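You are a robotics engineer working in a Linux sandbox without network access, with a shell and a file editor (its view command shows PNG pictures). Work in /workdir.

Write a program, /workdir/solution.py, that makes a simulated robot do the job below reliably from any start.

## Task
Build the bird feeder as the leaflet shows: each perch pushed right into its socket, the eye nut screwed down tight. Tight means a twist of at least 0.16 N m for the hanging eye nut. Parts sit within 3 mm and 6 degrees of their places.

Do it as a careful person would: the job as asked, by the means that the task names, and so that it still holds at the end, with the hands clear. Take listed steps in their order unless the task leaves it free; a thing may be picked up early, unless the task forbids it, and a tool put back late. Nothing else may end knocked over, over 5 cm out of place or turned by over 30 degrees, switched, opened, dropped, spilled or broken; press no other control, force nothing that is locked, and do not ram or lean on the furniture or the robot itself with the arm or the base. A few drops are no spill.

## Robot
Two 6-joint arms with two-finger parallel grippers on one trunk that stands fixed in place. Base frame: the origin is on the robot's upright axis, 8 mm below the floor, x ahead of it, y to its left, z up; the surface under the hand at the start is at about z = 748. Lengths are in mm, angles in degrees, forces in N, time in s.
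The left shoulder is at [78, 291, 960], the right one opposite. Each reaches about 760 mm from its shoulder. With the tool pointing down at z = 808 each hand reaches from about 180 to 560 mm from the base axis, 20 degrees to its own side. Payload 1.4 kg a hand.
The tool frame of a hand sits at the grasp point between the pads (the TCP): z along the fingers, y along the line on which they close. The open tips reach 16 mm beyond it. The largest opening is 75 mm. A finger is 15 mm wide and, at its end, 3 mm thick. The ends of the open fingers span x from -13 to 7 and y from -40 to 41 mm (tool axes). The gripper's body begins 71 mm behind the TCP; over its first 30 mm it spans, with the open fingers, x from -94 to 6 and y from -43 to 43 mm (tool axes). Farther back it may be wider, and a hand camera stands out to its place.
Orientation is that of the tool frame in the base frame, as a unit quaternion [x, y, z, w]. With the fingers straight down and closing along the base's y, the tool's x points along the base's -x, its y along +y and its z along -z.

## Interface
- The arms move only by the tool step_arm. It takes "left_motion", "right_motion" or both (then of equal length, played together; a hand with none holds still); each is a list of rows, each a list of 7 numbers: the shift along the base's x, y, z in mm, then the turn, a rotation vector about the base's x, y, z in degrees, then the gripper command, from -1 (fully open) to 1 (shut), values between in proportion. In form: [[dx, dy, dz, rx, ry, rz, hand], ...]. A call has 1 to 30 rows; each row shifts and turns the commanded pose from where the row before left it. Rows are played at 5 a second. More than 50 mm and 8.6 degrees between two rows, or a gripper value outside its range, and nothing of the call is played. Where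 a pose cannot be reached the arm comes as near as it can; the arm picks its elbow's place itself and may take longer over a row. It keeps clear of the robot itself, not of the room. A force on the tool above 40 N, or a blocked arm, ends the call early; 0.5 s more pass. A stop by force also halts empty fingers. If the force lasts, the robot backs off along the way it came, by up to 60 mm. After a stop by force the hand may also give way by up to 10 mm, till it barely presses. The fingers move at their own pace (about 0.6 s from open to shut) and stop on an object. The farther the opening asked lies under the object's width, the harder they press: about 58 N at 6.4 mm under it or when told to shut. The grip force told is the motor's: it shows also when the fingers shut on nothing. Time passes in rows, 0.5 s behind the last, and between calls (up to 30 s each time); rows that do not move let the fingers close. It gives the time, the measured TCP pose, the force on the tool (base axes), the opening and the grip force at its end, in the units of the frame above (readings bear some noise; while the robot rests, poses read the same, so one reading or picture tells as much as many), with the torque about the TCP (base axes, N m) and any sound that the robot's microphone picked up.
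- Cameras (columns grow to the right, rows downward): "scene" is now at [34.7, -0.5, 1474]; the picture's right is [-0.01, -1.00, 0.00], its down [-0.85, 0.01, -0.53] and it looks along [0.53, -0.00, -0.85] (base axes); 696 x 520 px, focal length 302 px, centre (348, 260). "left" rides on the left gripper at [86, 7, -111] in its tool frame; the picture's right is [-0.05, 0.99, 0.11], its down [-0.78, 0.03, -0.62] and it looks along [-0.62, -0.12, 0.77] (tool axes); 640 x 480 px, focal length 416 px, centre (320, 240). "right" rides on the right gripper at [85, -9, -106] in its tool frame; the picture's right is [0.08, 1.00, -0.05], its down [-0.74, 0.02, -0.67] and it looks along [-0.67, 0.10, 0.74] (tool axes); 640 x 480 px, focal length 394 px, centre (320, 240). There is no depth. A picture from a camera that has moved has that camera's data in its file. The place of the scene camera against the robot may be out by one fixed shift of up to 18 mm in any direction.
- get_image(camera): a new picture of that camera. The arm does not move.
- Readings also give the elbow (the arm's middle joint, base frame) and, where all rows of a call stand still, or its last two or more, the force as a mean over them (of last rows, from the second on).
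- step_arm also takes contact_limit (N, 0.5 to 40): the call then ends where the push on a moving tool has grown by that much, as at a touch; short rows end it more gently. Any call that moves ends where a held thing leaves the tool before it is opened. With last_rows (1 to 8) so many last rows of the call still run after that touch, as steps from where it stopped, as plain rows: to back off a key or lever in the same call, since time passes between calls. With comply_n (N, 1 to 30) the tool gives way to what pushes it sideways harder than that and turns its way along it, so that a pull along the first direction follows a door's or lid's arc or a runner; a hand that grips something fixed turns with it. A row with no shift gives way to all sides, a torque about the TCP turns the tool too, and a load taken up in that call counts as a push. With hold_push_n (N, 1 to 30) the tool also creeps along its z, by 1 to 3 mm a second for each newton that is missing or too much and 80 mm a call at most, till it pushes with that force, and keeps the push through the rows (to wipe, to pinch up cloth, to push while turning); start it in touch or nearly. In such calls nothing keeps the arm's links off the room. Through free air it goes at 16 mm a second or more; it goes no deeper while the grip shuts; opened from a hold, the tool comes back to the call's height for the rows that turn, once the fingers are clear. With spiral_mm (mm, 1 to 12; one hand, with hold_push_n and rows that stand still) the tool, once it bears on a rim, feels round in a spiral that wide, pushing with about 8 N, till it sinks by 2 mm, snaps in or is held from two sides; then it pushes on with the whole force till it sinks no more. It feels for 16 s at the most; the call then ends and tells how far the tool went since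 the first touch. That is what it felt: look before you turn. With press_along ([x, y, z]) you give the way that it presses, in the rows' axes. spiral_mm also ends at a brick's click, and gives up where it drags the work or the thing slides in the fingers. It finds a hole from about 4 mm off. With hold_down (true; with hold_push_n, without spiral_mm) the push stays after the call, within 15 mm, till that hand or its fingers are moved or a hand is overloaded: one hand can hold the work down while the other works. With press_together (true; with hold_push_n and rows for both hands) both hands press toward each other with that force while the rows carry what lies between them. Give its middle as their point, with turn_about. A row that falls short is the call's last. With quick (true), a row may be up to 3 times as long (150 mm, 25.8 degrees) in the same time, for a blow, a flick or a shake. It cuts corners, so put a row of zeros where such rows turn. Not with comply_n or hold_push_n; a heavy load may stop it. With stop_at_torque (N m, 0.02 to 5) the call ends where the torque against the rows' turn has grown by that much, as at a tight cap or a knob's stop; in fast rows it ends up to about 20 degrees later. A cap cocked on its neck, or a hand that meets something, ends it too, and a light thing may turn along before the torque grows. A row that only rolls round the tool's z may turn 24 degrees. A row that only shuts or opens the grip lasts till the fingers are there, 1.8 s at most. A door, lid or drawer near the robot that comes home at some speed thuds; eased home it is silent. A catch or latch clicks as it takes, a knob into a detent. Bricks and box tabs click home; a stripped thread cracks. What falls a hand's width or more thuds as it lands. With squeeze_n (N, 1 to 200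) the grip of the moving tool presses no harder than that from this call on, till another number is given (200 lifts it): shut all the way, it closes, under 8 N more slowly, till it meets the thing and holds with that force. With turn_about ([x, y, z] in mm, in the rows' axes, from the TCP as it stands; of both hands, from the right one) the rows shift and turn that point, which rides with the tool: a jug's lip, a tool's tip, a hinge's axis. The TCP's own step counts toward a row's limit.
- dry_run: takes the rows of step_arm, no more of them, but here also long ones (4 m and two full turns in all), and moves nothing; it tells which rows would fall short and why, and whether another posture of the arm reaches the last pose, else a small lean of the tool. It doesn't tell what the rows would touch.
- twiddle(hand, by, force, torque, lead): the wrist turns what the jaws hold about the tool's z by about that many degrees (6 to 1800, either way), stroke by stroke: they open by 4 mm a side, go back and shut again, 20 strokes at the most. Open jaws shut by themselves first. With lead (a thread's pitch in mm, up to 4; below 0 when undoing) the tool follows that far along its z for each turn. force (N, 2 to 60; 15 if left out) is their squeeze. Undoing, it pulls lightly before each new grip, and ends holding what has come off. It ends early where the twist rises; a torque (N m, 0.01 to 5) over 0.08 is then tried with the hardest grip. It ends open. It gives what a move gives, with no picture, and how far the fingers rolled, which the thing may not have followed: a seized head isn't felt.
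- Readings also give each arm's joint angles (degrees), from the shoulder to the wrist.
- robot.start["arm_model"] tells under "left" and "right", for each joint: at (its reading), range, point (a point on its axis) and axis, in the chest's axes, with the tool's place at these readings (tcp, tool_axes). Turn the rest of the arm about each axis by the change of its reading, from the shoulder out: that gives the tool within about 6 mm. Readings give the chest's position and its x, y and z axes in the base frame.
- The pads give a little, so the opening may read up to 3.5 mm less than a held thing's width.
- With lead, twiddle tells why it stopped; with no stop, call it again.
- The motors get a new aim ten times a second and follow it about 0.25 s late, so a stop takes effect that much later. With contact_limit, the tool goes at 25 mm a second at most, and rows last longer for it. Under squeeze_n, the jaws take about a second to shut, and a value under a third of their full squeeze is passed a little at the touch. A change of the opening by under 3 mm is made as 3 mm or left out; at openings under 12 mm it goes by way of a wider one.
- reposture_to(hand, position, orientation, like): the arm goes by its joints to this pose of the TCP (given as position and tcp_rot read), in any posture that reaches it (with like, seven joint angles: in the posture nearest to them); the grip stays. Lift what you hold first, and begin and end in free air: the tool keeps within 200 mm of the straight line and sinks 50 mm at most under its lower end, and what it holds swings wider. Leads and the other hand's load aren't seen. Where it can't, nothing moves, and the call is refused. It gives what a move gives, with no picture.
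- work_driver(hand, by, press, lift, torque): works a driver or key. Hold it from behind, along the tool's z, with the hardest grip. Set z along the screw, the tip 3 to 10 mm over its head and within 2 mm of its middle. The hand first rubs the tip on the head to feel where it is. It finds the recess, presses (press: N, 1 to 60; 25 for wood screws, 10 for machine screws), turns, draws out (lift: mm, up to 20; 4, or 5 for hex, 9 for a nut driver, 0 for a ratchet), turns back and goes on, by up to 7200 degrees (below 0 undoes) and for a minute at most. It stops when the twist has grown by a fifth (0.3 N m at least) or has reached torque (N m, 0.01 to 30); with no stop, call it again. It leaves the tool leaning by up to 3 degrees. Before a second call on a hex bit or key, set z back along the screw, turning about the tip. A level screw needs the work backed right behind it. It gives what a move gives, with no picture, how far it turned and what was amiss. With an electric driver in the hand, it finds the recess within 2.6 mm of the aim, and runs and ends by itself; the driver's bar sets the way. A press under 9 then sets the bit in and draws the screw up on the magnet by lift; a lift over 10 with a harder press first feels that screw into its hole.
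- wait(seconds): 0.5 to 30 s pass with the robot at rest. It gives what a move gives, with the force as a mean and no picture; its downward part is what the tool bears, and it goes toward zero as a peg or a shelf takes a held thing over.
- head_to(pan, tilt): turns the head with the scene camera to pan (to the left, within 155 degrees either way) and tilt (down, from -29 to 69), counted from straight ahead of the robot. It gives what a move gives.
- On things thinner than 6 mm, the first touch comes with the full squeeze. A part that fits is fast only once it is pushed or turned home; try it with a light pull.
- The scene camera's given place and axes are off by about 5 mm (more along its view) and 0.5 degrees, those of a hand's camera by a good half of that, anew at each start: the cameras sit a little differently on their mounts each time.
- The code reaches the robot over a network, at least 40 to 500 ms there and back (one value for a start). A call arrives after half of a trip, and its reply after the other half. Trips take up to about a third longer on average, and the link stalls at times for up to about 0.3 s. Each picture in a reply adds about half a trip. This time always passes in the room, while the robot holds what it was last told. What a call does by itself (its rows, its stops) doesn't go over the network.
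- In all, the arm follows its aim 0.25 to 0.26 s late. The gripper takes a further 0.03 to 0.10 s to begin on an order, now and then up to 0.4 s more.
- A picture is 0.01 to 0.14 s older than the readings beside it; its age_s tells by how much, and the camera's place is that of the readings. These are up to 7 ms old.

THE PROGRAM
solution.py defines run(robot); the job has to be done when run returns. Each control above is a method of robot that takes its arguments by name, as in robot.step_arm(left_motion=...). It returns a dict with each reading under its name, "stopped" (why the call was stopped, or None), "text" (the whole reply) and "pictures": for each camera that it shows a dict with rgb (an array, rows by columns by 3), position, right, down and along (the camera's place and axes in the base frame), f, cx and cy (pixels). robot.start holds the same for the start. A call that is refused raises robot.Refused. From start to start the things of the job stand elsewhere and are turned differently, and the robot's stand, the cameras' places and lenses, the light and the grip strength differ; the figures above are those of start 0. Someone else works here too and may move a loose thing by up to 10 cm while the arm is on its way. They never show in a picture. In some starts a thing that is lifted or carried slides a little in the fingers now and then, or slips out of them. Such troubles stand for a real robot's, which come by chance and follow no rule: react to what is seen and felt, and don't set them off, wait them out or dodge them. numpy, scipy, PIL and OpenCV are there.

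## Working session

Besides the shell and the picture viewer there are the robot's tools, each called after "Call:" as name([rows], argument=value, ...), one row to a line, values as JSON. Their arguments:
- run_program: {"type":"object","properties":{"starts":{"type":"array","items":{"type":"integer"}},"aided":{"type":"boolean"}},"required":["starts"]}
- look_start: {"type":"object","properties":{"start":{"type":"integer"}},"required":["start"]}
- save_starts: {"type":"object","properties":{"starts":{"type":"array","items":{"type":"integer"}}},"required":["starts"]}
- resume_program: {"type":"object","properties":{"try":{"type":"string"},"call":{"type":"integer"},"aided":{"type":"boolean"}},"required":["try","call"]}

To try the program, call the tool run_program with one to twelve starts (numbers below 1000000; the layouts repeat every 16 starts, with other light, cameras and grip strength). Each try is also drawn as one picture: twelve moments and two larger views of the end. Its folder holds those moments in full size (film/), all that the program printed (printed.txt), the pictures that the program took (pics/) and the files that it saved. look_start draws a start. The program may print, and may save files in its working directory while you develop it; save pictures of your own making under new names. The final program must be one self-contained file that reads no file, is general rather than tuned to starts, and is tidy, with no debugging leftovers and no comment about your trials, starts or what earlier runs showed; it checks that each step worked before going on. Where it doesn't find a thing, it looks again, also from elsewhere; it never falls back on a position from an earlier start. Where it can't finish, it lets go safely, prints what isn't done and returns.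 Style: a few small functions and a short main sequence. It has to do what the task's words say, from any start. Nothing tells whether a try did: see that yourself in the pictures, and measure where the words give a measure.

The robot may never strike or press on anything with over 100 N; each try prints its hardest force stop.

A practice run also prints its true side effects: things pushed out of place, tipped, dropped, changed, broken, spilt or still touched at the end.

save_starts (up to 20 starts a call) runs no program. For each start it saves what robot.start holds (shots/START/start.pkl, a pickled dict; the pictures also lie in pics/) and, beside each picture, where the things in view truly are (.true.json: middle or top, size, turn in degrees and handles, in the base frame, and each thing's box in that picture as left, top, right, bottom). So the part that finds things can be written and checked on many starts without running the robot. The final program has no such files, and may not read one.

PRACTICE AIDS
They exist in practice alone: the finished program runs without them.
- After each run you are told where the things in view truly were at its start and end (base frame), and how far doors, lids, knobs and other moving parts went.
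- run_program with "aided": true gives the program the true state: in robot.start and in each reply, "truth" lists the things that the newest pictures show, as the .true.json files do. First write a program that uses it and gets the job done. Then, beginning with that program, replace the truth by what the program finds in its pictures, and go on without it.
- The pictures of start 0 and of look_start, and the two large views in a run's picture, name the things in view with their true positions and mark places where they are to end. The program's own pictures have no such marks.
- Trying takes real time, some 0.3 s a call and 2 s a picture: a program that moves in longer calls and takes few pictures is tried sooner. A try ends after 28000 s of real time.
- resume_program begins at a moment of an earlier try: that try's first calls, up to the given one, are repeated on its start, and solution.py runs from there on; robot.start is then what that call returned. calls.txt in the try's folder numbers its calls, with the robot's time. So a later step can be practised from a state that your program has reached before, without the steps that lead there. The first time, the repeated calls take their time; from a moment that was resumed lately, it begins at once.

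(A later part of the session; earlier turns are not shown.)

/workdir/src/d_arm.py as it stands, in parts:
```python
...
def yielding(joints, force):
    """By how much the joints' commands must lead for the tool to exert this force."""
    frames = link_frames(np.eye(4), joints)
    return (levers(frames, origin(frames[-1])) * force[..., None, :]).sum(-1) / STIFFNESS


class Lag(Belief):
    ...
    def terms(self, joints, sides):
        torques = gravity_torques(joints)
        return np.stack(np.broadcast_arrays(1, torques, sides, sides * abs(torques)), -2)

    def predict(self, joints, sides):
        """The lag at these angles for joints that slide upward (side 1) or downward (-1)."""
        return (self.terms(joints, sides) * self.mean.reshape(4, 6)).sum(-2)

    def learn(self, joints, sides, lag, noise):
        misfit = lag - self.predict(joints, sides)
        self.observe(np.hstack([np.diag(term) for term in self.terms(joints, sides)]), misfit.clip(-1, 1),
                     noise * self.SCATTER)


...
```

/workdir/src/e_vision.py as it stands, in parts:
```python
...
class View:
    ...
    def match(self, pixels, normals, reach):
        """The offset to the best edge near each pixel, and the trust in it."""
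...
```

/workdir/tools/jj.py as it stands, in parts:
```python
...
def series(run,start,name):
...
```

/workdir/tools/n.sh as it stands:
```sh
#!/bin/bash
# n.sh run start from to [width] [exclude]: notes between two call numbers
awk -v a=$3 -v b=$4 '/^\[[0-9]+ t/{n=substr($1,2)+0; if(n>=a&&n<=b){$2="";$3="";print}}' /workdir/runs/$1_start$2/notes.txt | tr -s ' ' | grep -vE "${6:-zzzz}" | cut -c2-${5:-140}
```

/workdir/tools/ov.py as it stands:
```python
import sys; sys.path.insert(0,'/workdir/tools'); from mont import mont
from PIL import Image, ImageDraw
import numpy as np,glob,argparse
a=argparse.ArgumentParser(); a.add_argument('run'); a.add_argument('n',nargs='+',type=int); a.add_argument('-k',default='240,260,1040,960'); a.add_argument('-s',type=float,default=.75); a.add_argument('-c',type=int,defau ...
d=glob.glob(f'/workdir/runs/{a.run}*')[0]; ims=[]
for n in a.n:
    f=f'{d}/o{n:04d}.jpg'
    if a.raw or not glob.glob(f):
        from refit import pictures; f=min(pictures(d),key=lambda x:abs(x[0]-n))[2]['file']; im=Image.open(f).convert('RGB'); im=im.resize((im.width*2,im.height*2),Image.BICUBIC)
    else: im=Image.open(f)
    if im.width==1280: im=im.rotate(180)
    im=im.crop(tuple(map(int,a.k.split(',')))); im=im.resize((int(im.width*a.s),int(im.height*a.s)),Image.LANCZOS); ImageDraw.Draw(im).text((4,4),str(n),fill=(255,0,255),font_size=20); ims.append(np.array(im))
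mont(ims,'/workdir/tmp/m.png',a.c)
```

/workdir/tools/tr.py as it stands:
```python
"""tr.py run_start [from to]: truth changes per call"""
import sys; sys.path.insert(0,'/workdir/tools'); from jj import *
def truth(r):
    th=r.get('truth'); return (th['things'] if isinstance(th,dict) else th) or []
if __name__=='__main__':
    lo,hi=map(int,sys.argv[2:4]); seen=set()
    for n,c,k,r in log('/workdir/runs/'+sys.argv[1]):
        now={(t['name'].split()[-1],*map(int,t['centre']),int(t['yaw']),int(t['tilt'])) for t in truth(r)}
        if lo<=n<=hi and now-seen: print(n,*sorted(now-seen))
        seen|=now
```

View /workdir/tmp/m.png

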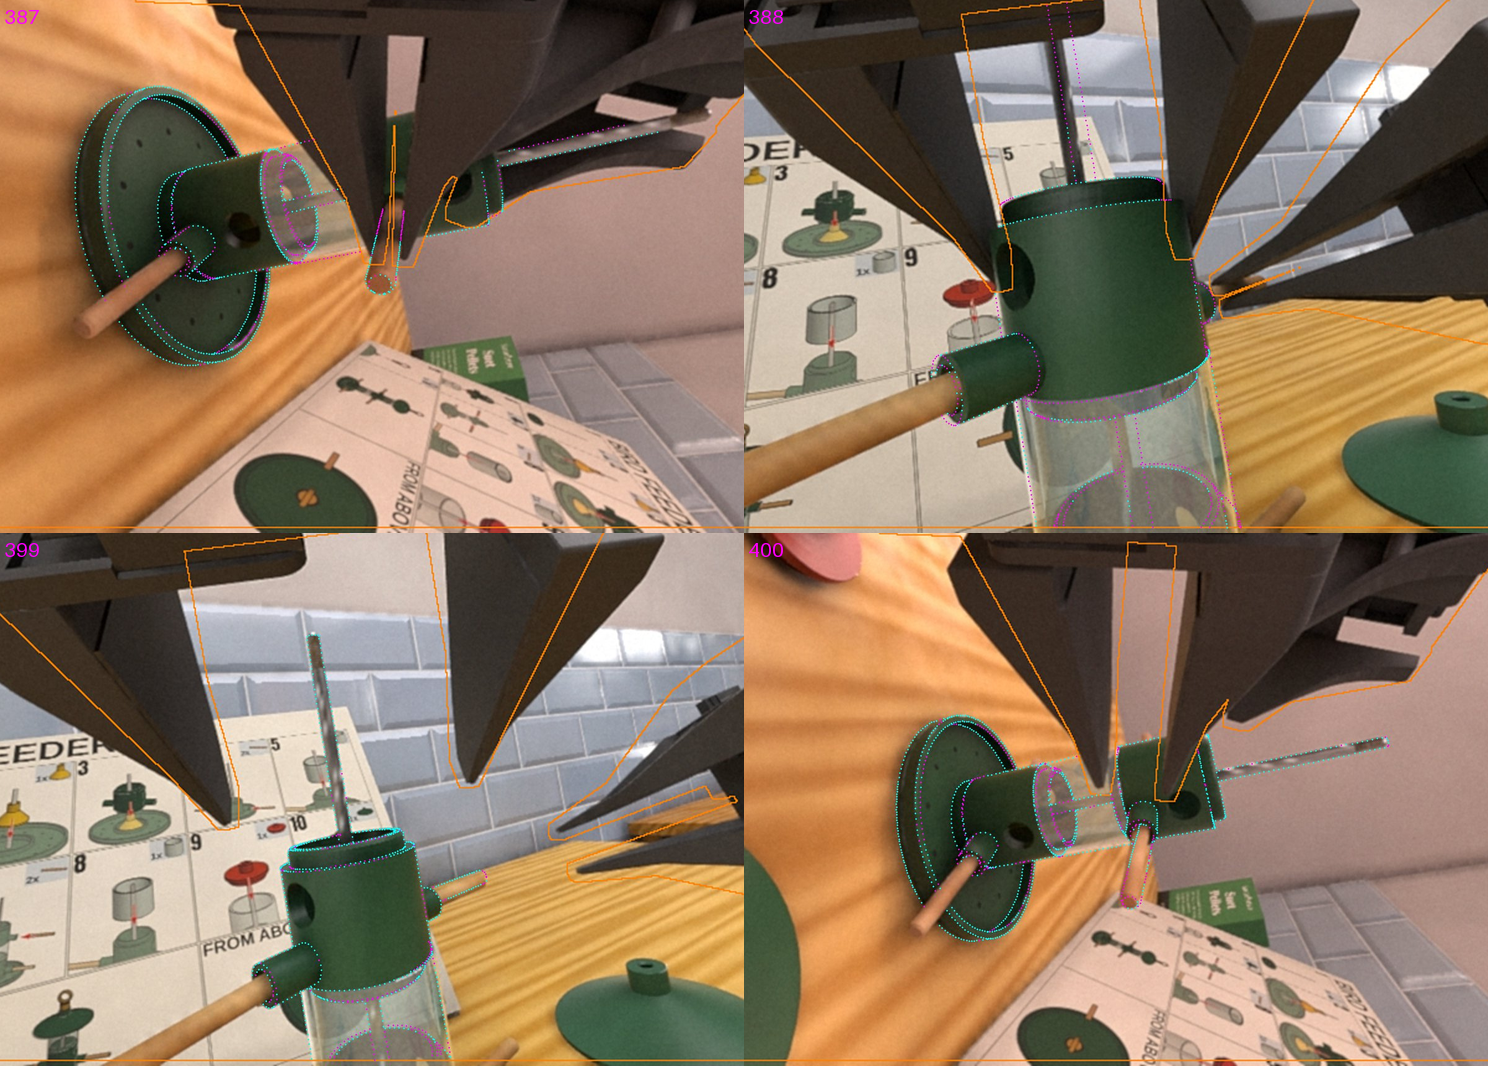

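```bash
cd /workdir && grep -v -E "settle|look[0-9]|found" runs/032_start3/notes.txt | cut -c1-150 | awk '{$2="";$3="";print}' | sed -n 5,140p
```

```text
[34   CHECKPOINT mapping_the_table call 34
[34   STEP making room round the base
[34   LINE 110 [3 3 0 0 0 0 0 3 4 3 5 5 3 1 0 0 0 1]
[34   CHECKPOINT making_room_round_the_base call 34
[34   STEP cone
[34   FETCH cone 7.51 left 78.0 58.0
[40   grip cone 14.8 [ 0.94 -0.39 0.25 -0.01 -0.4 0.04]
[42   in hand True [0.24 1.29 0.34 0.59 0.11 0.96]
[43   stand by 60 240 5 0.77
[51   line up [ 0.64 -1.15 -2.69]
[54   line up [-1.05 -0.88 -4.72]
[55   thrust 3.53
[56   pressed 6.21
[56   pressed 6.21
[57   entered 6.11 [-0.61 1.34 -6.11]
[62   seat [ 0.5 -0.32 -0.07 -0.01 -0.18 -0. ]
[67   PLACED cone [ 0.09 -0.3 0.04 -0.41 -0.54 0.01]
[67   CHECKPOINT cone call 67
[67   STEP lower ring
[67   FETCH ring 11.38 left 27.64 61.0
[73   grip ring 59.5 [-0.22 -0.43 0.06 0.07 -0.1 -0.04]
[75   in hand True [-0.26 -0.06 -0.04 -0.59 0.9 -2.99]
[77   stand by 40 300 20 0.69
[88   line up [ 3.54 -0.46 -0.59]
[93   line up [ 2.36 -2.02 -0.87]
[98   line up [ 3.76 -1.18 -0.67]
[103   line up [ 3.21 -2.14 -0.65]
[108   line up [ 2.23 -0.64 -2.29]
[109   thrust 2.48
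[110   pressed 3.51
[111   pressed 6.56
[112   entered 5.61 [-2.55 1.31 -5.61]
[116   seat [-0.01 0.91 -0.13 -0.23 0.36 -0.26]
[121   PLACED ring [ 0.35 0.18 0.15 0.25 0.2 -0.46]
[121   CHECKPOINT lower_ring call 121
[121   STEP first perch
[121   PERCH 0 5.94 left
[121   FETCH perch 3.13 left -91.68 32.0
[132   grip perch 7.0 [-0.58 1.02 -3.39 0.28 0.12 0.25]
[134   in hand True [ 0.22 3.16 0.42 -2.1 1.39 -0.95]
[144   grip ring 59.5 [-0.27 -0.17 -0.88 -0.02 0.02 -0.06]
[153   line up [ 2.1 -4.16 1.11]
[158   line up [ 1.71 -6.14 1.15]
[159   thrust 0.9
[160   pressed 2.93
[161   pressed 8.77
[162   entered 8.52 [ 3.6 -7.76 1.25]
[167   slid [ 1.25 -0.66 0.89]
[169   pushed [ 4.07 -1.37 2.15]
[170   relaxed [ 2.26 -1.57 1.34]
[176   PERCHED True 0.74 -70.91
[176   CHECKPOINT first_perch call 176
[176   STEP second perch
[176   PERCH 180 5.21 right
[176   FETCH perch 3.85 right 89.46 40.0
[183   grip perch 7.2 [-0.26 -0.03 -0.46 0.05 -0.02 -0.06]
[185   in hand True [ 0.61 -1.84 1.69 -0.01 -0.22 0.5 ]
[194   grip ring 59.5 [-0.16 1.1 -0.86 0.2 0.14 -0.14]
[202   line up [-1.29 5. -0.3 ]
[203   thrust 2.53
[204   pressed 8.54
[204   pressed 8.54
[205   entered 8.54 [-0.76 8.8 -0.99]
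[210   slid [-5.71 -0.73 -1.11]
[212   pushed [-2.17 1.22 -1.47]
[213   relaxed [-4.33 -0.52 -1.29]
[219   PERCHED True 2.16 -70.18
[219   TROUBLE a perch is not home
[230   PERCH 180 5.14 right
[230   FETCH perch 3.3 right 87.47 40.0
[236   grip perch 7.2 [-0.68 -1.32 -1.19 -0.04 0.04 -0.32]
[238   in hand True [ 0.76 -1.5 0.59 -0.01 -0.04 0.89]
[248   grip ring 59.8 [-0.14 -0.19 1.31 0.1 -0.01 -0.21]
[258   line up [-7.31 1.74 -4.68]
[263   line up [-8.7 3.89 -4.65]
[268   line up [-6.54 4.88 -5.73]
[273   line up [-5.87 4.29 -3.64]
[278   line up [-5.98 3.36 -2.59]
[283   line up [ 2.16 1.38 -12.66]
[284   thrust -0.33
[285   pressed 2.72
[286   pressed 10.62
[287   entered 10.64 [-0.49 11.27 11.07]
[297   line up [-6.31 6.04 0.62]
[302   line up [-6.27 6.79 0.66]
[305   LAG [ 0.25 0.64 -0.34 3.54 -0.53 0.62]
[306   TROUBLE the right arm is held back
[326   PERCH 180 3.03 right
[326   TROUBLE there is no way to shift the perch
[337   PERCH 180 3.07 right
[337   TROUBLE there is no way to shift the perch
[348   PERCH 180 3.09 right
[348   TROUBLE there is no way to shift the perch
[348   Traceback (most recent call last):
File   6, in run
try:  
~~~~~~~~~~~~~~~~^^^^^^^^^^^^^^^^^^  
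File   5, in experiment
note('STEP',name);   ','_'))
~~~~~~^^^^^^^^^^^  
File   38, in insist
raise  
File   34, in insist
return  
File   111, in fit_perch
grip   perch, wanted)[1]
~~~~~^^^^^^^^^^^^^^^^^^^^^^  
File   231, in fetch
relay(world,   place: best_grip(world, part, place, wanted)[0])
~~~~~^^^^^^^^^^^^^^^^^^^^^^^^^^^^^^^^^^^^^^^^^^^^^^^^^^^^^^^^^^^^^^^^^^^^^  
File   217, in relay
raise   no way to shift the {part.kind}")
sol.Trouble:   no way to shift the perch
  
```

```bash
cd /workdir && grep -v -E "settle|look[0-9]|found|pressed|CHECKP|thrust" runs/032_start15/notes.txt | cut -c1-130 | awk '{$2="";$3="";print}' | sed -n 4,190p
```

```text
[34   STEP making room round the base
[34   LINE 0 [0 0 0 0 0 0 0 0 0 0 0 0 0 0 0 0 0 0]
[34   DRAG [-30. -80. 0.] 15.11 left
[41   grip base 5.9 [-0.46 0.19 -2.57 -0.31 0.04 -0.04]
[42   in hand True [-0.11 0.43 0.04 -0.25 0.12 0.69]
[46   dragged [ 2.88 4.38 3.33 0.42 -0.81 -0.12]
[49   LINE 30 [0 0 2 4 2 0 0 0 0 1 4 2 3 2 1 0 0 0]
[49   STEP cone
[49   FETCH cone 3.25 left -61.0 55.0
[55   grip cone 14.4 [-0.12 0.79 -0.16 0.3 -0.08 -0.31]
[57   in hand True [ 0.53 -0.63 0.42 -0.92 -0.43 3.33]
[58   stand by 80 390 5 0.34
[65   line up [ 0.28 1.11 -4.98]
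[68   entered 5.71 [-0.32 -0.09 -5.71]
[73   seat [ 0.97 0.95 0.69 0.17 -0.77 0.43]
[78   PLACED cone [ 0.23 0.17 -0.19 0.58 -1. 0.08]
[78   STEP lower ring
[78   FETCH ring 15.15 left 70.02 61.0
[84   grip ring 59.6 [-0.91 -0.73 0.69 -0.01 0.12 -0.15]
[86   in hand True [ 0.72 -0.02 0.52 -0.27 0.02 0.03]
[87   stand by 30 300 20 0.69
[98   line up [ 4.33 0.22 -0.65]
[103   line up [ 2.91 -2.18 -1. ]
[108   line up [ 5.85 0.63 -1.18]
[113   line up [ 0.6 -1.27 -2.88]
[116   entered 4.32 [-0.07 1.07 -4.32]
[120   seat [ 0.53 -0.21 0.1 -0.19 0.1 -0.02]
[125   PLACED ring [0.48 0.19 0.1 0.17 0.13 0.27]
[125   STEP first perch
[125   PERCH 0 5.04 right
[125   FETCH perch 5.33 right -48.86 32.0
[132   grip perch 7.1 [-0.33 0.54 -1.44 0.09 0.06 0.21]
[134   in hand True [-1.79 1.9 -3.14 2.56 1.68 1.33]
[145   grip ring 59.5 [-0.7 0.8 -1.46 0.11 0. 0.06]
[155   line up [5.6 3.96 1.93]
[159   line up [ 4.35 -0.34 -0.44]
[164   line up [3.49 2.53 0.11]
[167   entered 9.18 [8.19 4.17 0.75]
[172   slid [ 4.88 -5.41 9.78]
[174   pushed [ 11.77 -10.17 14.16]
[175   relaxed [ 9.51 -10.75 10.53]
[181   PERCHED False -0.0 30.88
[181   TROUBLE a perch is not home
[192   PERCH 0 5.56 right
[192   FETCH perch 5.06 right -28.38 42.27
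[199   grip perch 7.3 [-0.78 0.55 0.56 0.01 0.22 0.27]
[201   in hand False [0. 0. 0. 0. 0. 0.]
[210   grip ring 60.2 [ 0.07 0.55 -0.99 0.14 0.37 0.01]
[220   line up [ 2.09 1.82 -1.17]
[225   line up [5.68 1.95 3.29]
[230   line up [ 2.76 2.51 -0.79]
[234   entered 6.93 [5.63 4.08 1.55]
[239   slid [ 0.84 -0.67 0.45]
[241   pushed [ 3.86 -2.53 3.33]
[242   relaxed [ 1.03 -2.6 1.2 ]
[248   PERCHED True 0.35 30.6
[248   STEP second perch
[248   PERCH 180 4.49 left
[248   FETCH perch 5.98 left -49.25 16.0
[256   grip perch 7.3 [-0.36 0.53 -0.89 0.14 0.12 -0.1 ]
[258   in hand True [-1.4 -0.09 -2.6 7.33 4.47 -2.38]
[267   grip ring 60.1 [-0.02 0.48 -1.18 0.35 -0.39 0.07]
[277   line up [-6.1 -2.81 -0.65]
[280   entered 4.29 [-3.22 -2.95 0.61]
[285   slid [-0.32 0.67 0.72]
[287   pushed [ 4.1 0.71 -1.69]
[288   relaxed [0.57 2.02 0.56]
[294   PERCHED True 0.94 31.45
[294   STEP lower tube
[294   FETCH tube 12.09 left 45.0 58.0
[302   grip tube 59.5 [-0.51 -0.62 0.73 -0.02 -0.02 -0.18]
[304   in hand True [-0.14 0.28 0.29 0.08 0.09 -1.55]
[305   stand by 100 300 5 0.58
[317   line up [ 0.31 -2.08 -3.74]
[322   line up [-0.27 3.06 -5.09]
[326   line up [-1.53 0.05 -5.34]
[330   entered 5.08 [-0.3 -0.52 -5.08]
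[334   seat [-0.34 0.69 -0.34 -0.04 0.06 -0.04]
[339   PLACED tube [ 0.11 0.73 -0.24 0.13 -0.19 2.29]
[339   STEP upper ring
[339   FETCH ring 15.16 left -15.63 61.0
[345   grip ring 60.4 [-1.29 0.78 -0.2 0.05 0.2 -0.05]
[347   in hand True [ 0.06 -0.36 0.3 0.21 0.28 -0.06]
[348   stand by 60 240 5 0.8
[359   line up [ 4.53 -2.25 0.83]
[364   line up [ 3.18 -2.32 -1.03]
[369   line up [ 2.82 -2.72 0.13]
[374   line up [ 1.55 0.11 -2.28]
[377   entered 5.49 [-2.76 0.77 -5.49]
[381   seat [ 0.26 -0.17 -0.98 0.1 -0.3 0.1 ]
[386   PLACED ring [ 0.26 -0.04 -0.47 0.1 0.04 0.17]
[386   STEP third perch
[386   PERCH 0 12.32 right
[386   FETCH perch 11.86 right -47.58 16.0
[389   TROUBLE the perch is not where it was
[400   PERCH 0 12.34 right
[400   FETCH perch 11.96 right 133.12 16.0
[408   grip perch 7.1 [ 0.82 -1.16 -0.95 -0.16 0.14 -0.14]
[410   in hand True [ 0.68 -0.43 -0.63 -1.55 -1.49 0.95]
[419   grip ring 59.7 [ 0.06 -1.36 0.06 0.24 0.05 -0.03]
[429   line up [4.32 2.49 0.66]
[432   entered 2.59 [1.47 2.59 1.95]
[440   line up [ 0.16 0.88 -6.88]
[445   line up [ 3.54 1.72 -3.39]
[450   line up [5.84 2.08 3.35]
[454   line up [ 4.66 2.02 -1.18]
[457   entered 5.53 [5.24 2.02 0.48]
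[462   slid [ 2.34 -0.29 0.67]
[464   pushed [ 3.46 -0.72 -0.17]
[465   relaxed [1.67 0.25 0.81]
[471   PERCHED True -0.17 30.54
[471   STEP fourth perch
[471   PERCH 180 4.86 left
[471   Traceback (most recent call last):
File   6, in run
try:  
~~~~~~~~~~~~~~~~^^^^^^^^^^^^^^^^^^  
File   5, in experiment
note('STEP',name);   ','_'))
~~~~~~^^^^^^^^^^^  
File   34, in insist
return  
File   110, in fit_perch
perch   key=lambda perch: claim(world, perch, wanted, {holder: wanted[arm]}))
ValueError:   argument is empty
  
```

```bash
cd /workdir && tools/n.sh 032 3 77 112 150; python3 tools/tr.py 032_start3 77 112
```

```text
77 stand by 40 300 20 0.69
84 look79 left base:.87/0 ring:.80/0
84 look80 right base:.80/3 cone:.88/2
84 look82 left base:.82/1 cone:.96/1 ring:.79/0
84 look83 right base:.78/2 cone:.99/1 ring:.81/3
84 settle [ 2.51 -1.55 4.14 -0.34 -0.87 -0.22]
85 settle [ 2.48 -1.45 4.23 -0.23 -0.92 -0.31]
86 settle [ 2.36 -1.22 3.91 -0.3 -0.63 -0.3 ]
88 look87 left base:.77/6 ring:.75/1
88 look88 right base:.79/0 ring:.77/6
88 line up [ 3.54 -0.46 -0.59]
89 settle [ 3.15 0.31 4.39 -0.23 -0.78 0.11]
90 settle [ 2.33 0.34 4.21 -0.29 -0.72 0.06]
91 settle [ 1.77 -0.92 4.29 -0.41 -0.72 -0.24]
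93 look92 left base:.55/62 ring:.76/0
93 look93 right base:.80/0 ring:.52/23
93 line up [ 2.36 -2.02 -0.87]
94 settle [ 1.59 -1.94 4.34 -0.37 -0.5 -0.2 ]
95 settle [ 1.47 -1.89 4.17 -0.46 -0.73 -0.2 ]
96 settle [ 2.78 -1.79 4.03 -0.41 -0.64 -0.21]
98 look97 left base:.74/9 ring:.87/14
98 look98 right base:.79/0 ring:.86/3
98 line up [ 3.76 -1.18 -0.67]
99 settle [ 2.85 0.88 2.97 -0.19 -0.63 0.05]
100 settle [ 1.1 -0.58 2.27 -0.36 -0.45 -0.03]
101 settle [ 2.72 -0.97 4.14 -0.24 -0.59 -0.1 ]
103 look102 left base:.77/6 ring:.87/0
103 look103 right base:.80/0 ring:.79/6
103 line up [ 3.21 -2.14 -0.65]
104 settle [ 2.33 -1.6 3.84 -0.41 -0.78 -0.06]
105 settle [ 2.71 -1.59 4.2 -0.36 -0.8 -0.05]
106 settle [ 1.64 -1.05 2.5 -0.04 -0.38 -0.14]
108 look107 left base:.74/5 ring:.92/0
108 look108 right base:.81/0 ring:.92/5
108 line up [ 2.23 -0.64 -2.29]
109 settle [ 0.3 0.05 -0.02 -0.13 -0.43 0.09]
109 thrust 2.48
110 pressed 3.51
111 pressed 6.56
112 entered 5.61 [-2.55 1.31 -5.61]
77 ('ring', 524, 62, 1053, -67, 2)
81 ('ring', 522, 61, 818, -67, 2)
84 ('cone', 527, 56, 770, 41, 0) ('ring', 524, 56, 791, -68, 0)
85 ('ring', 524, 56, 791, -67, 0)
86 ('ring', 524, 57, 791, -67, 0)
90 ('ring', 526, 58, 791, -68, 0)
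91 ('ring', 527, 59, 791, -67, 0)
94 ('ring', 526, 58, 791, -67, 0)
95 ('ring', 526, 58, 791, -67, 1)
99 ('ring', 525, 56, 792, -70, 0)
100 ('ring', 527, 58, 793, -70, 0)
101 ('ring', 525, 58, 791, -70, 0)
104 ('ring', 525, 58, 791, -70, 1)
105 ('ring', 524, 57, 791, -71, 1)
106 ('ring', 526, 57, 792, -71, 0)
109 ('ring', 527, 56, 787, -71, 0)
110 ('ring', 527, 57, 787, -71, 0)
111 ('base', 527, 56, 877, 102, 0) ('cone', 526, 56, 770, 41, 0) ('ring', 526, 57, 784, -71, 2)
```

```bash
cd /workdir && cat tools/jj.py; python3 tools/jj.py 032 3 left 80 110
```

```text
"""jj.py run start arm from to : per step_arm call: rows, command - joints before, joint change, command - joints after"""
import sys,pickle; sys.path.insert(0,'/workdir/tools'); import dev,numpy as np
S=dev.load()
def log(d):
    out=[]
    with open(d+'/log.pkl','rb') as f:
        while 1:
            try: out.append(pickle.load(f))
            except EOFError: return out
def series(run,start,name):
    st=pickle.load(open(f'/workdir/shots/{start}/start.pkl','rb')); a=S.Arm(S.Belief(),name,st); aim=a.aim; q=a.joints; out=[]
    for n,c,k,r in log(f'/workdir/runs/{run}_start{start}'):
        if name+'_position' not in r: continue
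        rows=k.get(name+'_motion'); q1=S.joint_angles(a.mount,a.reading(r))[0]
        if rows:
            cs=[S.joint_angles(a.mount,aim)[0]]
            for row in rows: aim=S.nudged(aim,np.r_[np.round(row[:3],1),np.round(row[3:6],2)]); cs.append(S.joint_angles(a.mount,aim)[0])
            out.append((n,np.array(cs),q,q1,r))
            if r['stopped'] or 'out of reach' in r['text']: aim=a.reading(r)
        if c=='reposture_to' and k['hand']==name: aim=S.pose(k['position'],S.Rotation.from_quat(k['orientation']).as_rotvec()/S.RAD)
        q=q1
    return out
if __name__=='__main__':
    run,start,name,lo,hi=sys.argv[1:6]; f=lambda v:' '.join(f'{x:5.2f}' for x in v)
    for n,cs,q,q1,r in series(run,start,name):
        if int(lo)<=n<=int(hi): print(n,len(cs)-1,f(cs[-1]-q),'|',f(q1-q),'|',f(cs[-1]-q1))
81 16 -0.79 17.11 32.81 -51.84 -0.56 -0.23 | -0.49 17.26 32.40 -49.11 -0.69  0.01 | -0.30 -0.14  0.40 -2.73  0.13 -0.24
84 15 -0.24  4.90  0.82 -8.85  0.19 -0.08 | -0.21  5.08  1.22 -8.24 -0.01 -0.21 | -0.02 -0.18 -0.40 -0.61  0.20  0.13
85 14 -0.02 -0.26 -0.45 -0.92  0.26  0.11 |  0.08  0.04  0.02 -0.11 -0.02 -0.17 | -0.10 -0.30 -0.47 -0.81  0.28  0.28
86 14 -0.04 -0.38 -0.49 -0.99  0.32  0.32 | -0.15 -0.02  0.13 -0.31 -0.14  0.16 |  0.12 -0.35 -0.62 -0.69  0.45  0.15
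89 14  0.18 -0.41 -0.79 -0.52  0.66  0.36 |  0.12  0.08 -0.25  0.40  0.46  0.22 |  0.06 -0.49 -0.55 -0.92  0.20  0.14
90 14  0.15 -0.56 -0.56 -0.99  0.19  0.15 |  0.11  0.06 -0.18  0.09 -0.20  0.04 |  0.04 -0.62 -0.38 -1.08  0.39  0.11
91 14  0.15 -0.67 -0.38 -1.17  0.30  0.11 |  0.09 -0.04  0.03  0.04 -0.25 -0.06 |  0.06 -0.63 -0.41 -1.21  0.55  0.17
94 14 -0.05 -0.64 -0.51 -1.17  0.45  0.14 | -0.09  0.06  0.10 -0.27 -0.11  0.12 |  0.04 -0.70 -0.61 -0.90  0.56  0.02
95 14 -0.05 -0.72 -0.65 -0.91  0.52 -0.01 | -0.13 -0.04 -0.24  0.54  0.03 -0.01 |  0.08 -0.68 -0.41 -1.45  0.48  0.00
96 14 -0.06 -0.70 -0.41 -1.53  0.52 -0.02 | -0.08 -0.17  0.43 -0.39 -0.09 -0.07 |  0.03 -0.53 -0.84 -1.14  0.61  0.05
99 14  0.89 -0.25 -1.65 -0.02  3.88  2.22 |  0.89  0.33 -1.02  1.21  3.42  2.01 |  0.00 -0.58 -0.63 -1.23  0.46  0.21
100 14  0.23 -0.59 -0.64 -1.28  0.46  0.21 |  0.19 -0.00 -0.25  0.25 -0.15  0.27 |  0.04 -0.58 -0.39 -1.53  0.61 -0.06
101 14  0.05 -0.60 -0.40 -1.58  0.54 -0.06 | -0.03  0.10  0.45 -0.53  0.15 -0.22 |  0.08 -0.70 -0.85 -1.04  0.39  0.16
104 14 -0.02 -0.72 -0.91 -1.03  0.49  0.08 | -0.11 -0.07 -0.30  0.65 -0.05  0.08 |  0.09 -0.65 -0.61 -1.68  0.54  0.01
105 14 -0.02 -0.65 -0.62 -1.78  0.47 -0.04 |  0.04  0.02  0.10 -0.13  0.13 -0.04 | -0.06 -0.68 -0.72 -1.65  0.34  0.00
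106 14 -0.02 -0.69 -0.74 -1.70  0.43 -0.00 | -0.05 -0.04  0.11 -0.67 -0.08 -0.21 |  0.03 -0.65 -0.85 -1.03  0.52  0.21
109 14  0.03  0.70 -0.68 -2.83  0.51  0.20 |  0.03  1.17 -0.44 -0.84  0.09  0.12 | -0.00 -0.47 -0.24 -2.00  0.41  0.08
110 3  0.02  0.18 -0.04  0.77 -0.01  0.08 |  0.08  0.07  0.04  0.08  0.05  0.06 | -0.07  0.11 -0.08  0.69 -0.06  0.02
```

```bash
cd /workdir && cat > tmp/wt.py <<'E'
import sys; sys.path.insert(0,'/workdir/tools'); from jj import *
import re
np.set_printoptions(precision=2,suppress=True,linewidth=200)
for start in (0,3,9,15):
    L=open(f'/workdir/runs/032_start{start}/notes.txt').read().splitlines()
    held=[]
    for l in L:
        m=re.match(r'\[(\d+) \S+ \S+ (FETCH) (\w+) \S+ (\w+)',l)
        if m: cur=(m[3],m[4])
        m=re.match(r'\[(\d+) \S+ \S+ in hand',l)
        if m and 'cur' in dir(): held.append((int(m[1]),*cur))
    for name in('left','right'):
        ser=series('032',start,name)
        A=[];b=[]
        for n,cs,q,q1,r in ser:
            if n<34: 
                side=np.clip((cs[-1]-cs[-3])/.15,-1,1); A.append(S.Lag().terms(q1,side)); b.append(cs[-1]-q1)
        lag=S.Lag()
        for n,cs,q,q1,r in ser:
            if n<34: lag.learn(q1,np.clip((cs[-1]-cs[-3])/.15,-1,1),cs[-1]-q1,1)
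        for n0,kind,arm in held:
            if arm!=name: continue
            for n,cs,q,q1,r in ser:
                if n0-1<=n<=n0+6 and len(cs)>4:
                    side=np.clip((cs[-1]-cs[-3])/.15,-1,1); res=cs[-1]-q1-lag.predict(q1,side); y=S.yielding(q1,S.Z); 
                    print(start,name,kind,n,res,'y',y,'w %.2f'%(res@y/(y@y)),r[name+'_contact_force'])
E
python3 tmp/wt.py | grep -v perch | cut -c1-170
```

```text
0 left cone 41 [ 0.03 -0.31 -0.23  0.18  0.26  0.02] y [ 0.   -0.3  -0.21 -0.6   0.42  0.01] w 0.21 [0.3, -0.8, -4.1]
0 left cone 43 [-0.   -0.16 -0.19 -0.02 -0.17  0.13] y [ 0.   -0.34 -0.27 -0.73 -0.36  0.01] w 0.21 [-1.7, 2.7, -1.5]
0 left cone 47 [ 0.25  0.41 -0.28 -0.06  0.5   0.45] y [ 0.   -0.34 -0.27 -0.73 -0.37  0.01] w -0.23 [2.2, -1.6, 1.6]
0 left ring 81 [-0.05 -0.96 -0.57 -1.16 -0.14 -0.04] y [ 0.   -0.42 -0.27 -0.91 -0.13  0.01] w 1.49 [-0.1, 0.5, -5.0]
0 left ring 83 [-0.15 -1.   -0.03 -1.04  0.47 -0.09] y [ 0.   -0.34 -0.24 -0.55  0.44  0.  ] w 1.68 [-9.5, 1.5, -6.8]
0 left ring 87 [-0.08 -0.73 -0.13 -0.99  0.26  0.  ] y [ 0.   -0.34 -0.22 -0.53  0.46  0.  ] w 1.40 [1.2, -0.2, 1.3]
0 left tube 263 [-0.03  0.18 -0.51 -0.01  0.14 -0.03] y [ 0.   -0.24 -0.18 -0.42  0.56  0.01] w 0.22 [-0.3, -0.4, -2.6]
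0 left tube 267 [ 0.46 -0.55 -0.09 -0.22  0.5   0.27] y [ 0.   -0.35 -0.29 -0.89  0.23  0.01] w 0.51 [-2.7, 2.8, -0.3]
0 left ring 304 [-0.06 -0.8  -0.46 -1.41 -0.25 -0.04] y [ 0.   -0.47 -0.29 -0.85 -0.25  0.01] w 1.62 [-2.0, 0.2, -3.5]
0 left ring 308 [ 0.03 -0.65 -0.95 -0.79  0.2   0.05] y [ 0.   -0.35 -0.29 -0.9   0.21  0.01] w 1.19 [5.6, -2.9, 1.4]
0 left tube 457 [ 0.06 -0.28 -0.05 -0.27  0.25 -0.09] y [ 0.   -0.38 -0.23 -0.42  0.4   0.01] w 0.63 [1.0, -0.2, -2.3]
0 left tube 460 [-0.15 -0.35 -0.9   0.21 -0.19 -0.21] y [ 0.   -0.35 -0.27 -0.78  0.11  0.01] w 0.22 [3.4, -1.2, 1.9]
3 left cone 41 [ 0.09  0.09 -0.34 -0.09  0.03 -0.17] y [ 0.   -0.19 -0.14 -0.19 -0.63  0.  ] w 0.06 [0.1, 0.6, -5.1]
3 left cone 43 [ 0.17 -0.25 -0.08 -0.1   0.37  0.05] y [ 0.   -0.36 -0.3  -0.96  0.14 -0.01] w 0.23 [-5.2, 2.6, -2.8]
3 left cone 47 [ 0.24  0.48 -0.61  0.3   0.5   0.38] y [ 0.   -0.36 -0.3  -0.97  0.15 -0.01] w -0.18 [-1.6, 1.0, 0.1]
3 left cone 48 [ 0.22  0.63 -0.88  0.08  0.62  0.53] y [ 0.   -0.36 -0.3  -0.97  0.15 -0.01] w 0.04 [-2.3, 0.4, -1.0]
3 left ring 74 [-0.   -0.64 -0.24 -1.91 -0.06 -0.1 ] y [ 0.   -0.32 -0.23 -0.92 -0.2   0.  ] w 1.95 [-0.1, -0.6, -5.1]
3 left ring 77 [-0.28 -0.43 -1.35 -1.19 -0.2  -0.19] y [ 0.   -0.36 -0.3  -0.95  0.2  -0.01] w 1.43 [-8.9, 2.5, -6.1]
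3 left ring 81 [-0.24 -1.    0.01 -2.34  0.17 -0.22] y [ 0.   -0.35 -0.25 -0.94  0.2  -0.01] w 2.32 [-0.3, 0.0, -0.3]
9 left ring 258 [-0.05 -0.98  0.08 -1.02  0.36  0.1 ] y [ 0.   -0.4  -0.23 -0.49  0.57 -0.  ] w 1.39 [-1.6, 0.0, -3.6]
9 left ring 262 [ 0.26 -1.06  0.84 -2.31  0.07 -0.25] y [ 0.   -0.45 -0.31 -1.07 -0.03  0.01] w 1.86 [-0.5, -0.9, 0.5]
9 right cone 43 [-0.01 -0.28  0.09 -0.37  0.15  0.1 ] y [ 0.   -0.44 -0.28 -0.94  0.09 -0.01] w 0.39 [2.4, 4.0, -2.6]
9 right cone 45 [ 0.29 -0.3   0.24 -0.43  0.08 -0.1 ] y [ 0.   -0.41 -0.29 -0.9  -0.18  0.01] w 0.39 [-9.2, -2.1, -4.3]
9 right cone 49 [ 0.04  0.76 -1.09  0.46  0.09  0.17] y [ 0.   -0.41 -0.29 -0.9  -0.17  0.  ] w -0.38 [-6.9, -2.7, -3.3]
9 right cone 50 [ 0.26  0.76 -0.76  0.45  0.35  0.43] y [ 0.   -0.41 -0.29 -0.9  -0.17  0.  ] w -0.50 [2.5, 0.1, 1.5]
9 right ring 77 [-0.04 -0.86 -0.27 -1.56 -0.02  0.  ] y [ 0.   -0.46 -0.29 -0.97 -0.05  0.  ] w 1.60 [2.0, 1.6, -3.8]
9 right ring 79 [-0.1  -1.05 -0.23 -1.82 -0.18  0.17] y [ 0.   -0.42 -0.31 -1.15 -0.12 -0.03] w 1.63 [5.3, 2.9, 3.1]
9 right ring 80 [-0.01 -0.63 -0.57 -1.3  -0.24  0.24] y [ 0.   -0.41 -0.29 -0.89 -0.23  0.01] w 1.50 [3.1, 1.0, 1.1]
9 right ring 84 [-0.21 -0.59 -0.35 -2.   -0.45 -0.16] y [ 0.   -0.41 -0.26 -0.86 -0.24  0.01] w 2.09 [-0.1, 0.2, 0.8]
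9 right tube 226 [ 0.03 -0.21 -0.14 -0.26  0.1   0.14] y [ 0.   -0.36 -0.24 -0.83  0.23 -0.01] w 0.37 [-0.1, 0.3, -3.6]
9 right tube 229 [ 0.05 -0.14 -0.17 -0.45  0.06 -0.25] y [ 0.   -0.41 -0.29 -0.94 -0.08  0.  ] w 0.46 [-6.0, -2.3, -2.6]
9 right tube 233 [ 0.06 -0.28  0.07 -0.66  0.26  0.18] y [ 0.   -0.41 -0.28 -0.94 -0.08  0.  ] w 0.61 [0.0, 0.0, 0.8]
15 left cone 56 [-0.07 -0.25  0.57 -1.27  0.14 -0.63] y [ 0.   -0.13 -0.13 -0.08  0.64 -0.02] w 0.37 [0.2, 0.4, -2.8]
15 left cone 58 [-0.11  0.02  0.46 -0.4  -0.56 -0.31] y [ 0.   -0.34 -0.26 -0.71 -0.32 -0.01] w 0.43 [1.8, -1.0, 2.1]
15 left cone 62 [ 0.12  1.01 -1.12  0.64  0.18  0.17] y [ 0.   -0.33 -0.26 -0.63 -0.39 -0.01] w -0.72 [-1.9, 0.5, -1.0]
15 left cone 63 [ 0.2   0.74 -0.14 -0.33  0.2   0.45] y [ 0.   -0.33 -0.26 -0.62 -0.39 -0.01] w -0.12 [-2.5, 0.2, -0.9]
15 left ring 85 [-0.04 -0.26 -0.83 -0.32 -0.52 -0.06] y [ 0.   -0.25 -0.18 -0.55 -0.5  -0.  ] w 1.00 [0.0, -0.1, -3.9]
15 left ring 87 [ 0.2  -1.13  0.51 -1.39  1.22 -0.22] y [ 0.   -0.33 -0.25 -0.59  0.48 -0.02] w 2.20 [-0.4, 1.8, -0.8]
15 left ring 91 [-0.05 -0.71 -0.18 -1.21  1.44  0.09] y [ 0.   -0.33 -0.21 -0.59  0.48 -0.02] w 2.29 [0.0, 0.6, 0.7]
15 left tube 303 [-0.15 -0.43  0.34 -0.08  0.   -0.06] y [ 0.   -0.24 -0.17 -0.38 -0.57 -0.01] w 0.14 [2.2, -2.4, -3.5]
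15 left tube 305 [ 0.01 -0.48  1.03 -1.12  0.17  0.08] y [ 0.   -0.34 -0.26 -0.68 -0.39 -0.01] w 0.74 [-2.1, 0.6, -0.5]
15 left tube 310 [ 0.19  0.26 -0.38 -0.3  -0.07  0.23] y [ 0.   -0.34 -0.25 -0.7  -0.37 -0.01] w 0.30 [-0.3, -0.1, 1.6]
15 left ring 346 [ 0.06 -0.34 -0.63 -0.92  0.61 -0.12] y [ 0.   -0.32 -0.21 -0.53  0.52 -0.01] w 1.50 [0.7, 0.9, -4.1]
15 left ring 348 [ 0.43 -0.4  -0.14 -2.32  0.47  0.17] y [ 0.   -0.34 -0.3  -0.98  0.17 -0.02] w 2.13 [0.2, -0.1, 0.6]
15 left ring 352 [ 0.26 -0.31 -0.89 -1.28  0.88  0.63] y [ 0.   -0.33 -0.28 -0.98  0.17 -0.01] w 1.48 [0.9, -0.6, 1.5]
```

```bash
cd /workdir && python3 tools/tr.py 032_start3 150 220 | cut -c1-220; tools/n.sh 032 3 202 219 150; python3 tools/jj.py 032 3 right 203 214
```

```text
150 ('perch', 499, 145, 771, -71, 16) ('ring', 528, 56, 784, -71, 0)
151 ('perch', 498, 142, 769, -71, 16)
154 ('perch', 498, 142, 772, -71, 17)
155 ('perch', 500, 143, 770, -71, 17)
156 ('perch', 498, 144, 769, -71, 17)
159 ('perch', 502, 137, 769, -71, 17)
160 ('perch', 501, 136, 770, -71, 17)
161 ('perch', 504, 129, 770, -71, 16)
162 ('perch', 503, 130, 770, -71, 16)
163 ('perch', 504, 130, 770, -71, 16)
167 ('perch', 506, 119, 770, -71, 16)
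169 ('perch', 507, 119, 770, -71, 16)
170 ('perch', 507, 120, 770, -71, 17)
171 ('perch', 507, 120, 768, -72, 23)
183 ('perch', 528, -131, 764, -91, 1)
184 ('perch', 527, -131, 807, -91, 0)
186 ('perch', 565, -49, 788, -72, 15)
194 ('perch', 505, 119, 768, -70, 23) ('ring', 528, 56, 783, -71, 0)
197 ('perch', 558, -35, 769, -71, 14)
198 ('perch', 557, -36, 768, -71, 14)
200 ('perch', 505, 118, 768, -70, 23) ('perch', 554, -27, 770, -71, 15)
203 ('perch', 553, -19, 770, -71, 15)
204 ('perch', 552, -13, 769, -71, 16)
209 ('perch', 550, -10, 769, -70, 16) ('ring', 527, 56, 783, -71, 0)
210 ('perch', 549, -9, 770, -72, 15)
214 ('perch', 550, -9, 768, -70, 10)
202 look201 right base:.28/18 ring:.39/10 perch:.58/1
202 look202 left base:.76/0 ring:.87/4 perch:.90/0
202 line up [-1.29 5. -0.3 ]
203 settle [-1.29 -0.49 0.31 -0.28 0.54 0.29]
203 thrust 2.53
204 pressed 8.54
204 pressed 8.54
205 entered 8.54 [-0.76 8.8 -0.99]
210 look206 right base:.32/40 ring:.52/5 perch:.51/1
210 look207 left base:.73/0 ring:.87/0 perch:.74/4
210 slid [-5.71 -0.73 -1.11]
212 pushed [-2.17 1.22 -1.47]
213 relaxed [-4.33 -0.52 -1.29]
219 look218 left base:.82/0 ring:.88/1 perch:1.00/11
219 look219 right base:.90/13 ring:.78/3 perch:.98/7
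219 PERCHED True 2.16 -70.18
219 TROUBLE a perch is not home
203 14  0.92 -0.58  0.82 -1.58  0.51  2.02 |  0.93 -0.86  1.93 -2.92  0.57  2.30 | -0.01  0.28 -1.11  1.34 -0.06 -0.28
204 3  0.79 -0.06 -0.11 -0.03 -1.82  0.09 |  0.33  0.35 -0.05 -0.59 -1.05 -0.31 |  0.46 -0.41 -0.07  0.56 -0.77  0.40
205 2  0.01 -0.05 -0.12  0.01 -0.04  0.07 | -0.06 -0.30  0.70 -0.78  0.10  0.18 |  0.06  0.25 -0.82  0.80 -0.14 -0.11
209 3  0.78 -0.16  0.18 -0.43 -1.85  0.21 |  0.24  0.08  0.04 -0.10 -0.75 -0.35 |  0.53 -0.24  0.14 -0.33 -1.10  0.56
210 3  1.94 -1.43  0.67 -1.08 -0.75  2.97 |  0.57 -0.80  1.08 -1.18  1.52  2.66 |  1.37 -0.63 -0.41  0.10 -2.27  0.30
212 5  4.76 -0.11 -0.27 -0.45 -10.58  0.25 |  0.31  0.12 -0.23  0.58 -0.29 -0.37 |  4.44 -0.22 -0.04 -1.03 -10.29  0.62
213 5  0.01 -0.06 -0.10  0.00 -0.04  0.07 | -0.31  0.01 -0.14 -0.21  0.64  0.31 |  0.32 -0.07  0.04  0.22 -0.68 -0.23
214 2  0.32 -0.07  0.04  0.22 -0.68 -0.23 |  0.03 -0.13  0.21 -0.95  0.18  0.06 |  0.29  0.06 -0.17  1.16 -0.86 -0.29
```

```bash
cd /workdir && python3 tools/tr.py 032_start15 140 182 | cut -c1-200; tools/n.sh 032 15 145 181 150 settle; python3 tools/ov.py 032_start15 163 164 168 169 -k 40,100,1240,960 -s 0.6 -c 2
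```

```text
148 ('perch', 458, 132, 784, -150, 15)
151 ('perch', 462, 134, 778, -151, 7)
152 ('perch', 458, 134, 775, -151, 6)
153 ('perch', 458, 134, 775, -151, 7)
156 ('perch', 458, 138, 778, -151, 6)
157 ('perch', 458, 138, 776, -151, 6)
160 ('perch', 459, 134, 774, -152, 7)
161 ('perch', 460, 137, 776, -152, 8)
162 ('perch', 459, 136, 774, -153, 8)
165 ('perch', 464, 137, 770, -152, 5)
166 ('perch', 470, 143, 775, -152, 7)
167 ('perch', 470, 143, 773, -152, 7)
171 ('perch', 476, 149, 779, -153, 10) ('ring', 543, 190, 781, 30, 0)
172 ('perch', 487, 146, 784, -152, 7)
174 ('perch', 492, 147, 786, -152, 9) ('ring', 543, 190, 781, 31, 1)
175 ('perch', 492, 146, 784, -152, 9) ('ring', 543, 190, 781, 30, 1)
176 ('base', 543, 190, 875, 101, 0) ('cone', 542, 190, 768, 41, 0) ('perch', 499, 137, 762, -149, 150) ('ring', 543, 191, 781, 31, 1)
178 ('ring', 543, 191, 781, 31, 0)
145 grip ring 59.5 [-0.7 0.8 -1.46 0.11 0. 0.06]
151 look146 right base:.82/0 ring:.71/0 perch:.48/13 perch:.48/7 perch:.39/14
151 look147 left base:.64/3 ring:.80/2 perch:.64/3 perch:.72/4 perch:.82/5
151 look149 right base:.79/1 ring:.67/1 perch:.47/22 perch:.63/25
151 look150 left base:.71/1 ring:.80/0 perch:.67/2 perch:.82/12
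155 look154 right base:.86/2 ring:.71/0 perch:.64/2
155 look155 left base:.70/0 ring:.80/0 perch:.61/22
155 line up [5.6 3.96 1.93]
159 look158 right base:.82/16 ring:.50/0 perch:.59/3
159 look159 left base:.72/0 ring:.80/0 perch:.60/13
159 line up [ 4.35 -0.34 -0.44]
164 look163 right base:.84/1 ring:.74/0 perch:.59/2
164 look164 left base:.73/0 ring:.79/0 perch:.64/1
164 line up [3.49 2.53 0.11]
165 thrust 0.98
166 pressed 9.37
166 pressed 9.37
167 entered 9.18 [8.19 4.17 0.75]
172 look168 right base:.83/2 ring:.83/0 perch:.54/6
172 look169 left base:.71/0 ring:.80/0 perch:.63/3
172 slid [ 4.88 -5.41 9.78]
174 pushed [ 11.77 -10.17 14.16]
175 relaxed [ 9.51 -10.75 10.53]
181 look180 left base:.84/0 ring:.79/3 perch:.47/4
181 look181 right base:.85/2 ring:.87/5 perch:.32/1
181 PERCHED False -0.0 30.88
181 TROUBLE a perch is not home
```

View /workdir/tmp/m.png

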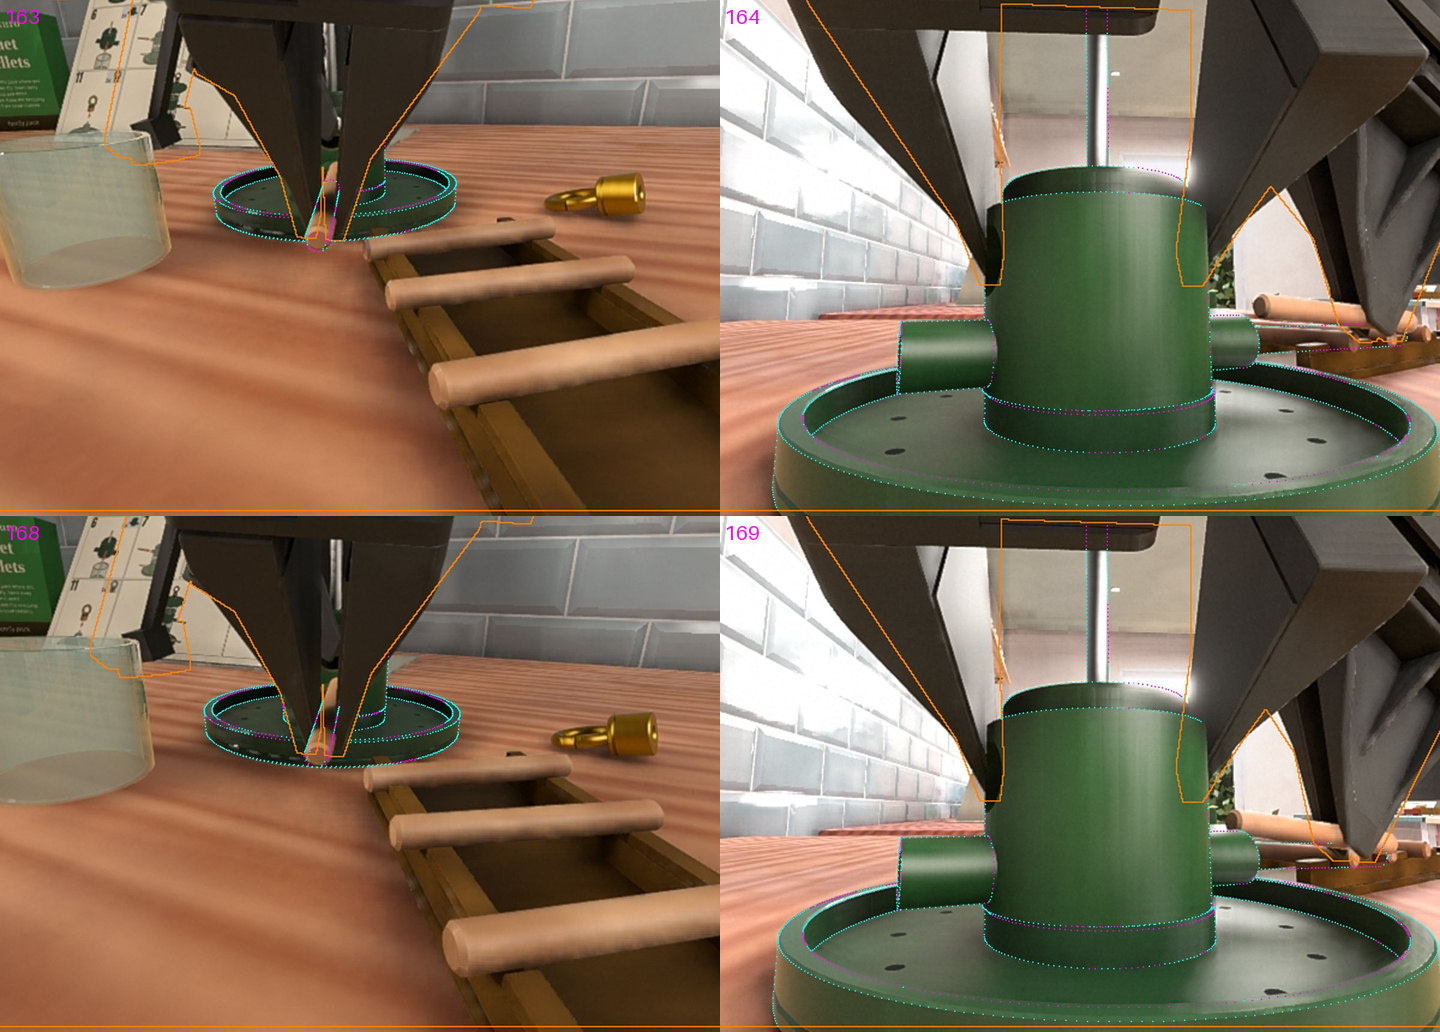

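```bash
cd /workdir && cat > tmp/pt.py <<'E'
import sys; sys.path.insert(0,'/workdir/tools'); from tr import *
np.set_printoptions(precision=1,suppress=True,linewidth=200)
d,lo,hi=sys.argv[1],int(sys.argv[2]),int(sys.argv[3]); seen=set()
for n,c,k,r in log('/workdir/runs/'+d):
    for t in truth(r):
        if 'perch' in t['name'] and 'rest' not in t['name']:
            key=(*t['centre'],*t['foot_top_z'],t['yaw'])
            if key not in seen and lo<=n<=hi: print(n,c,t['centre'],t['yaw'],t['tilt'],t['foot_top_z'],'pitch %.1f'%(np.degrees(np.arcsin((np.diff(t['foot_top_z'])[0]-8.3)/71))), [l for l in r['text'].splitlines() if 'ound' in l or 'hear' in l])
            seen.add(key)
E
python3 tmp/pt.py 032_start15 126 170 | cut -c1-200; python3 tools/ov.py 032_start15 130 134 136 146 147 150 -k 340,300,1240,900 -s 0.55 -c 3
```

```text
132 step_arm [387.0, 15.0, 762.0] 131.0 0 [758.0, 766.0] pitch -0.2 []
133 step_arm [387.0, 15.0, 806.0] 131.0 1 [802.0, 810.0] pitch -0.2 []
136 step_arm [453.0, 135.0, 793.0] -153.0 15 [785.0, 801.0] pitch 6.2 []
148 step_arm [458.0, 132.0, 784.0] -150.0 15 [777.0, 792.0] pitch 5.4 []
151 step_arm [462.0, 134.0, 778.0] -151.0 7 [772.0, 783.0] pitch 2.2 []
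152 step_arm [458.0, 134.0, 775.0] -151.0 6 [769.0, 780.0] pitch 2.2 []
156 step_arm [458.0, 138.0, 778.0] -151.0 6 [772.0, 785.0] pitch 3.8 []
157 step_arm [458.0, 138.0, 776.0] -151.0 6 [770.0, 783.0] pitch 3.8 []
160 step_arm [459.0, 134.0, 774.0] -152.0 7 [766.0, 782.0] pitch 6.2 []
161 step_arm [460.0, 137.0, 776.0] -152.0 8 [768.0, 784.0] pitch 6.2 []
162 step_arm [459.0, 136.0, 774.0] -153.0 8 [766.0, 782.0] pitch 6.2 []
165 step_arm [464.0, 137.0, 770.0] -152.0 5 [763.0, 778.0] pitch 5.4 []
166 step_arm [470.0, 143.0, 775.0] -152.0 7 [767.0, 784.0] pitch 7.0 []
167 step_arm [470.0, 143.0, 773.0] -152.0 7 [765.0, 782.0] pitch 7.0 []
```

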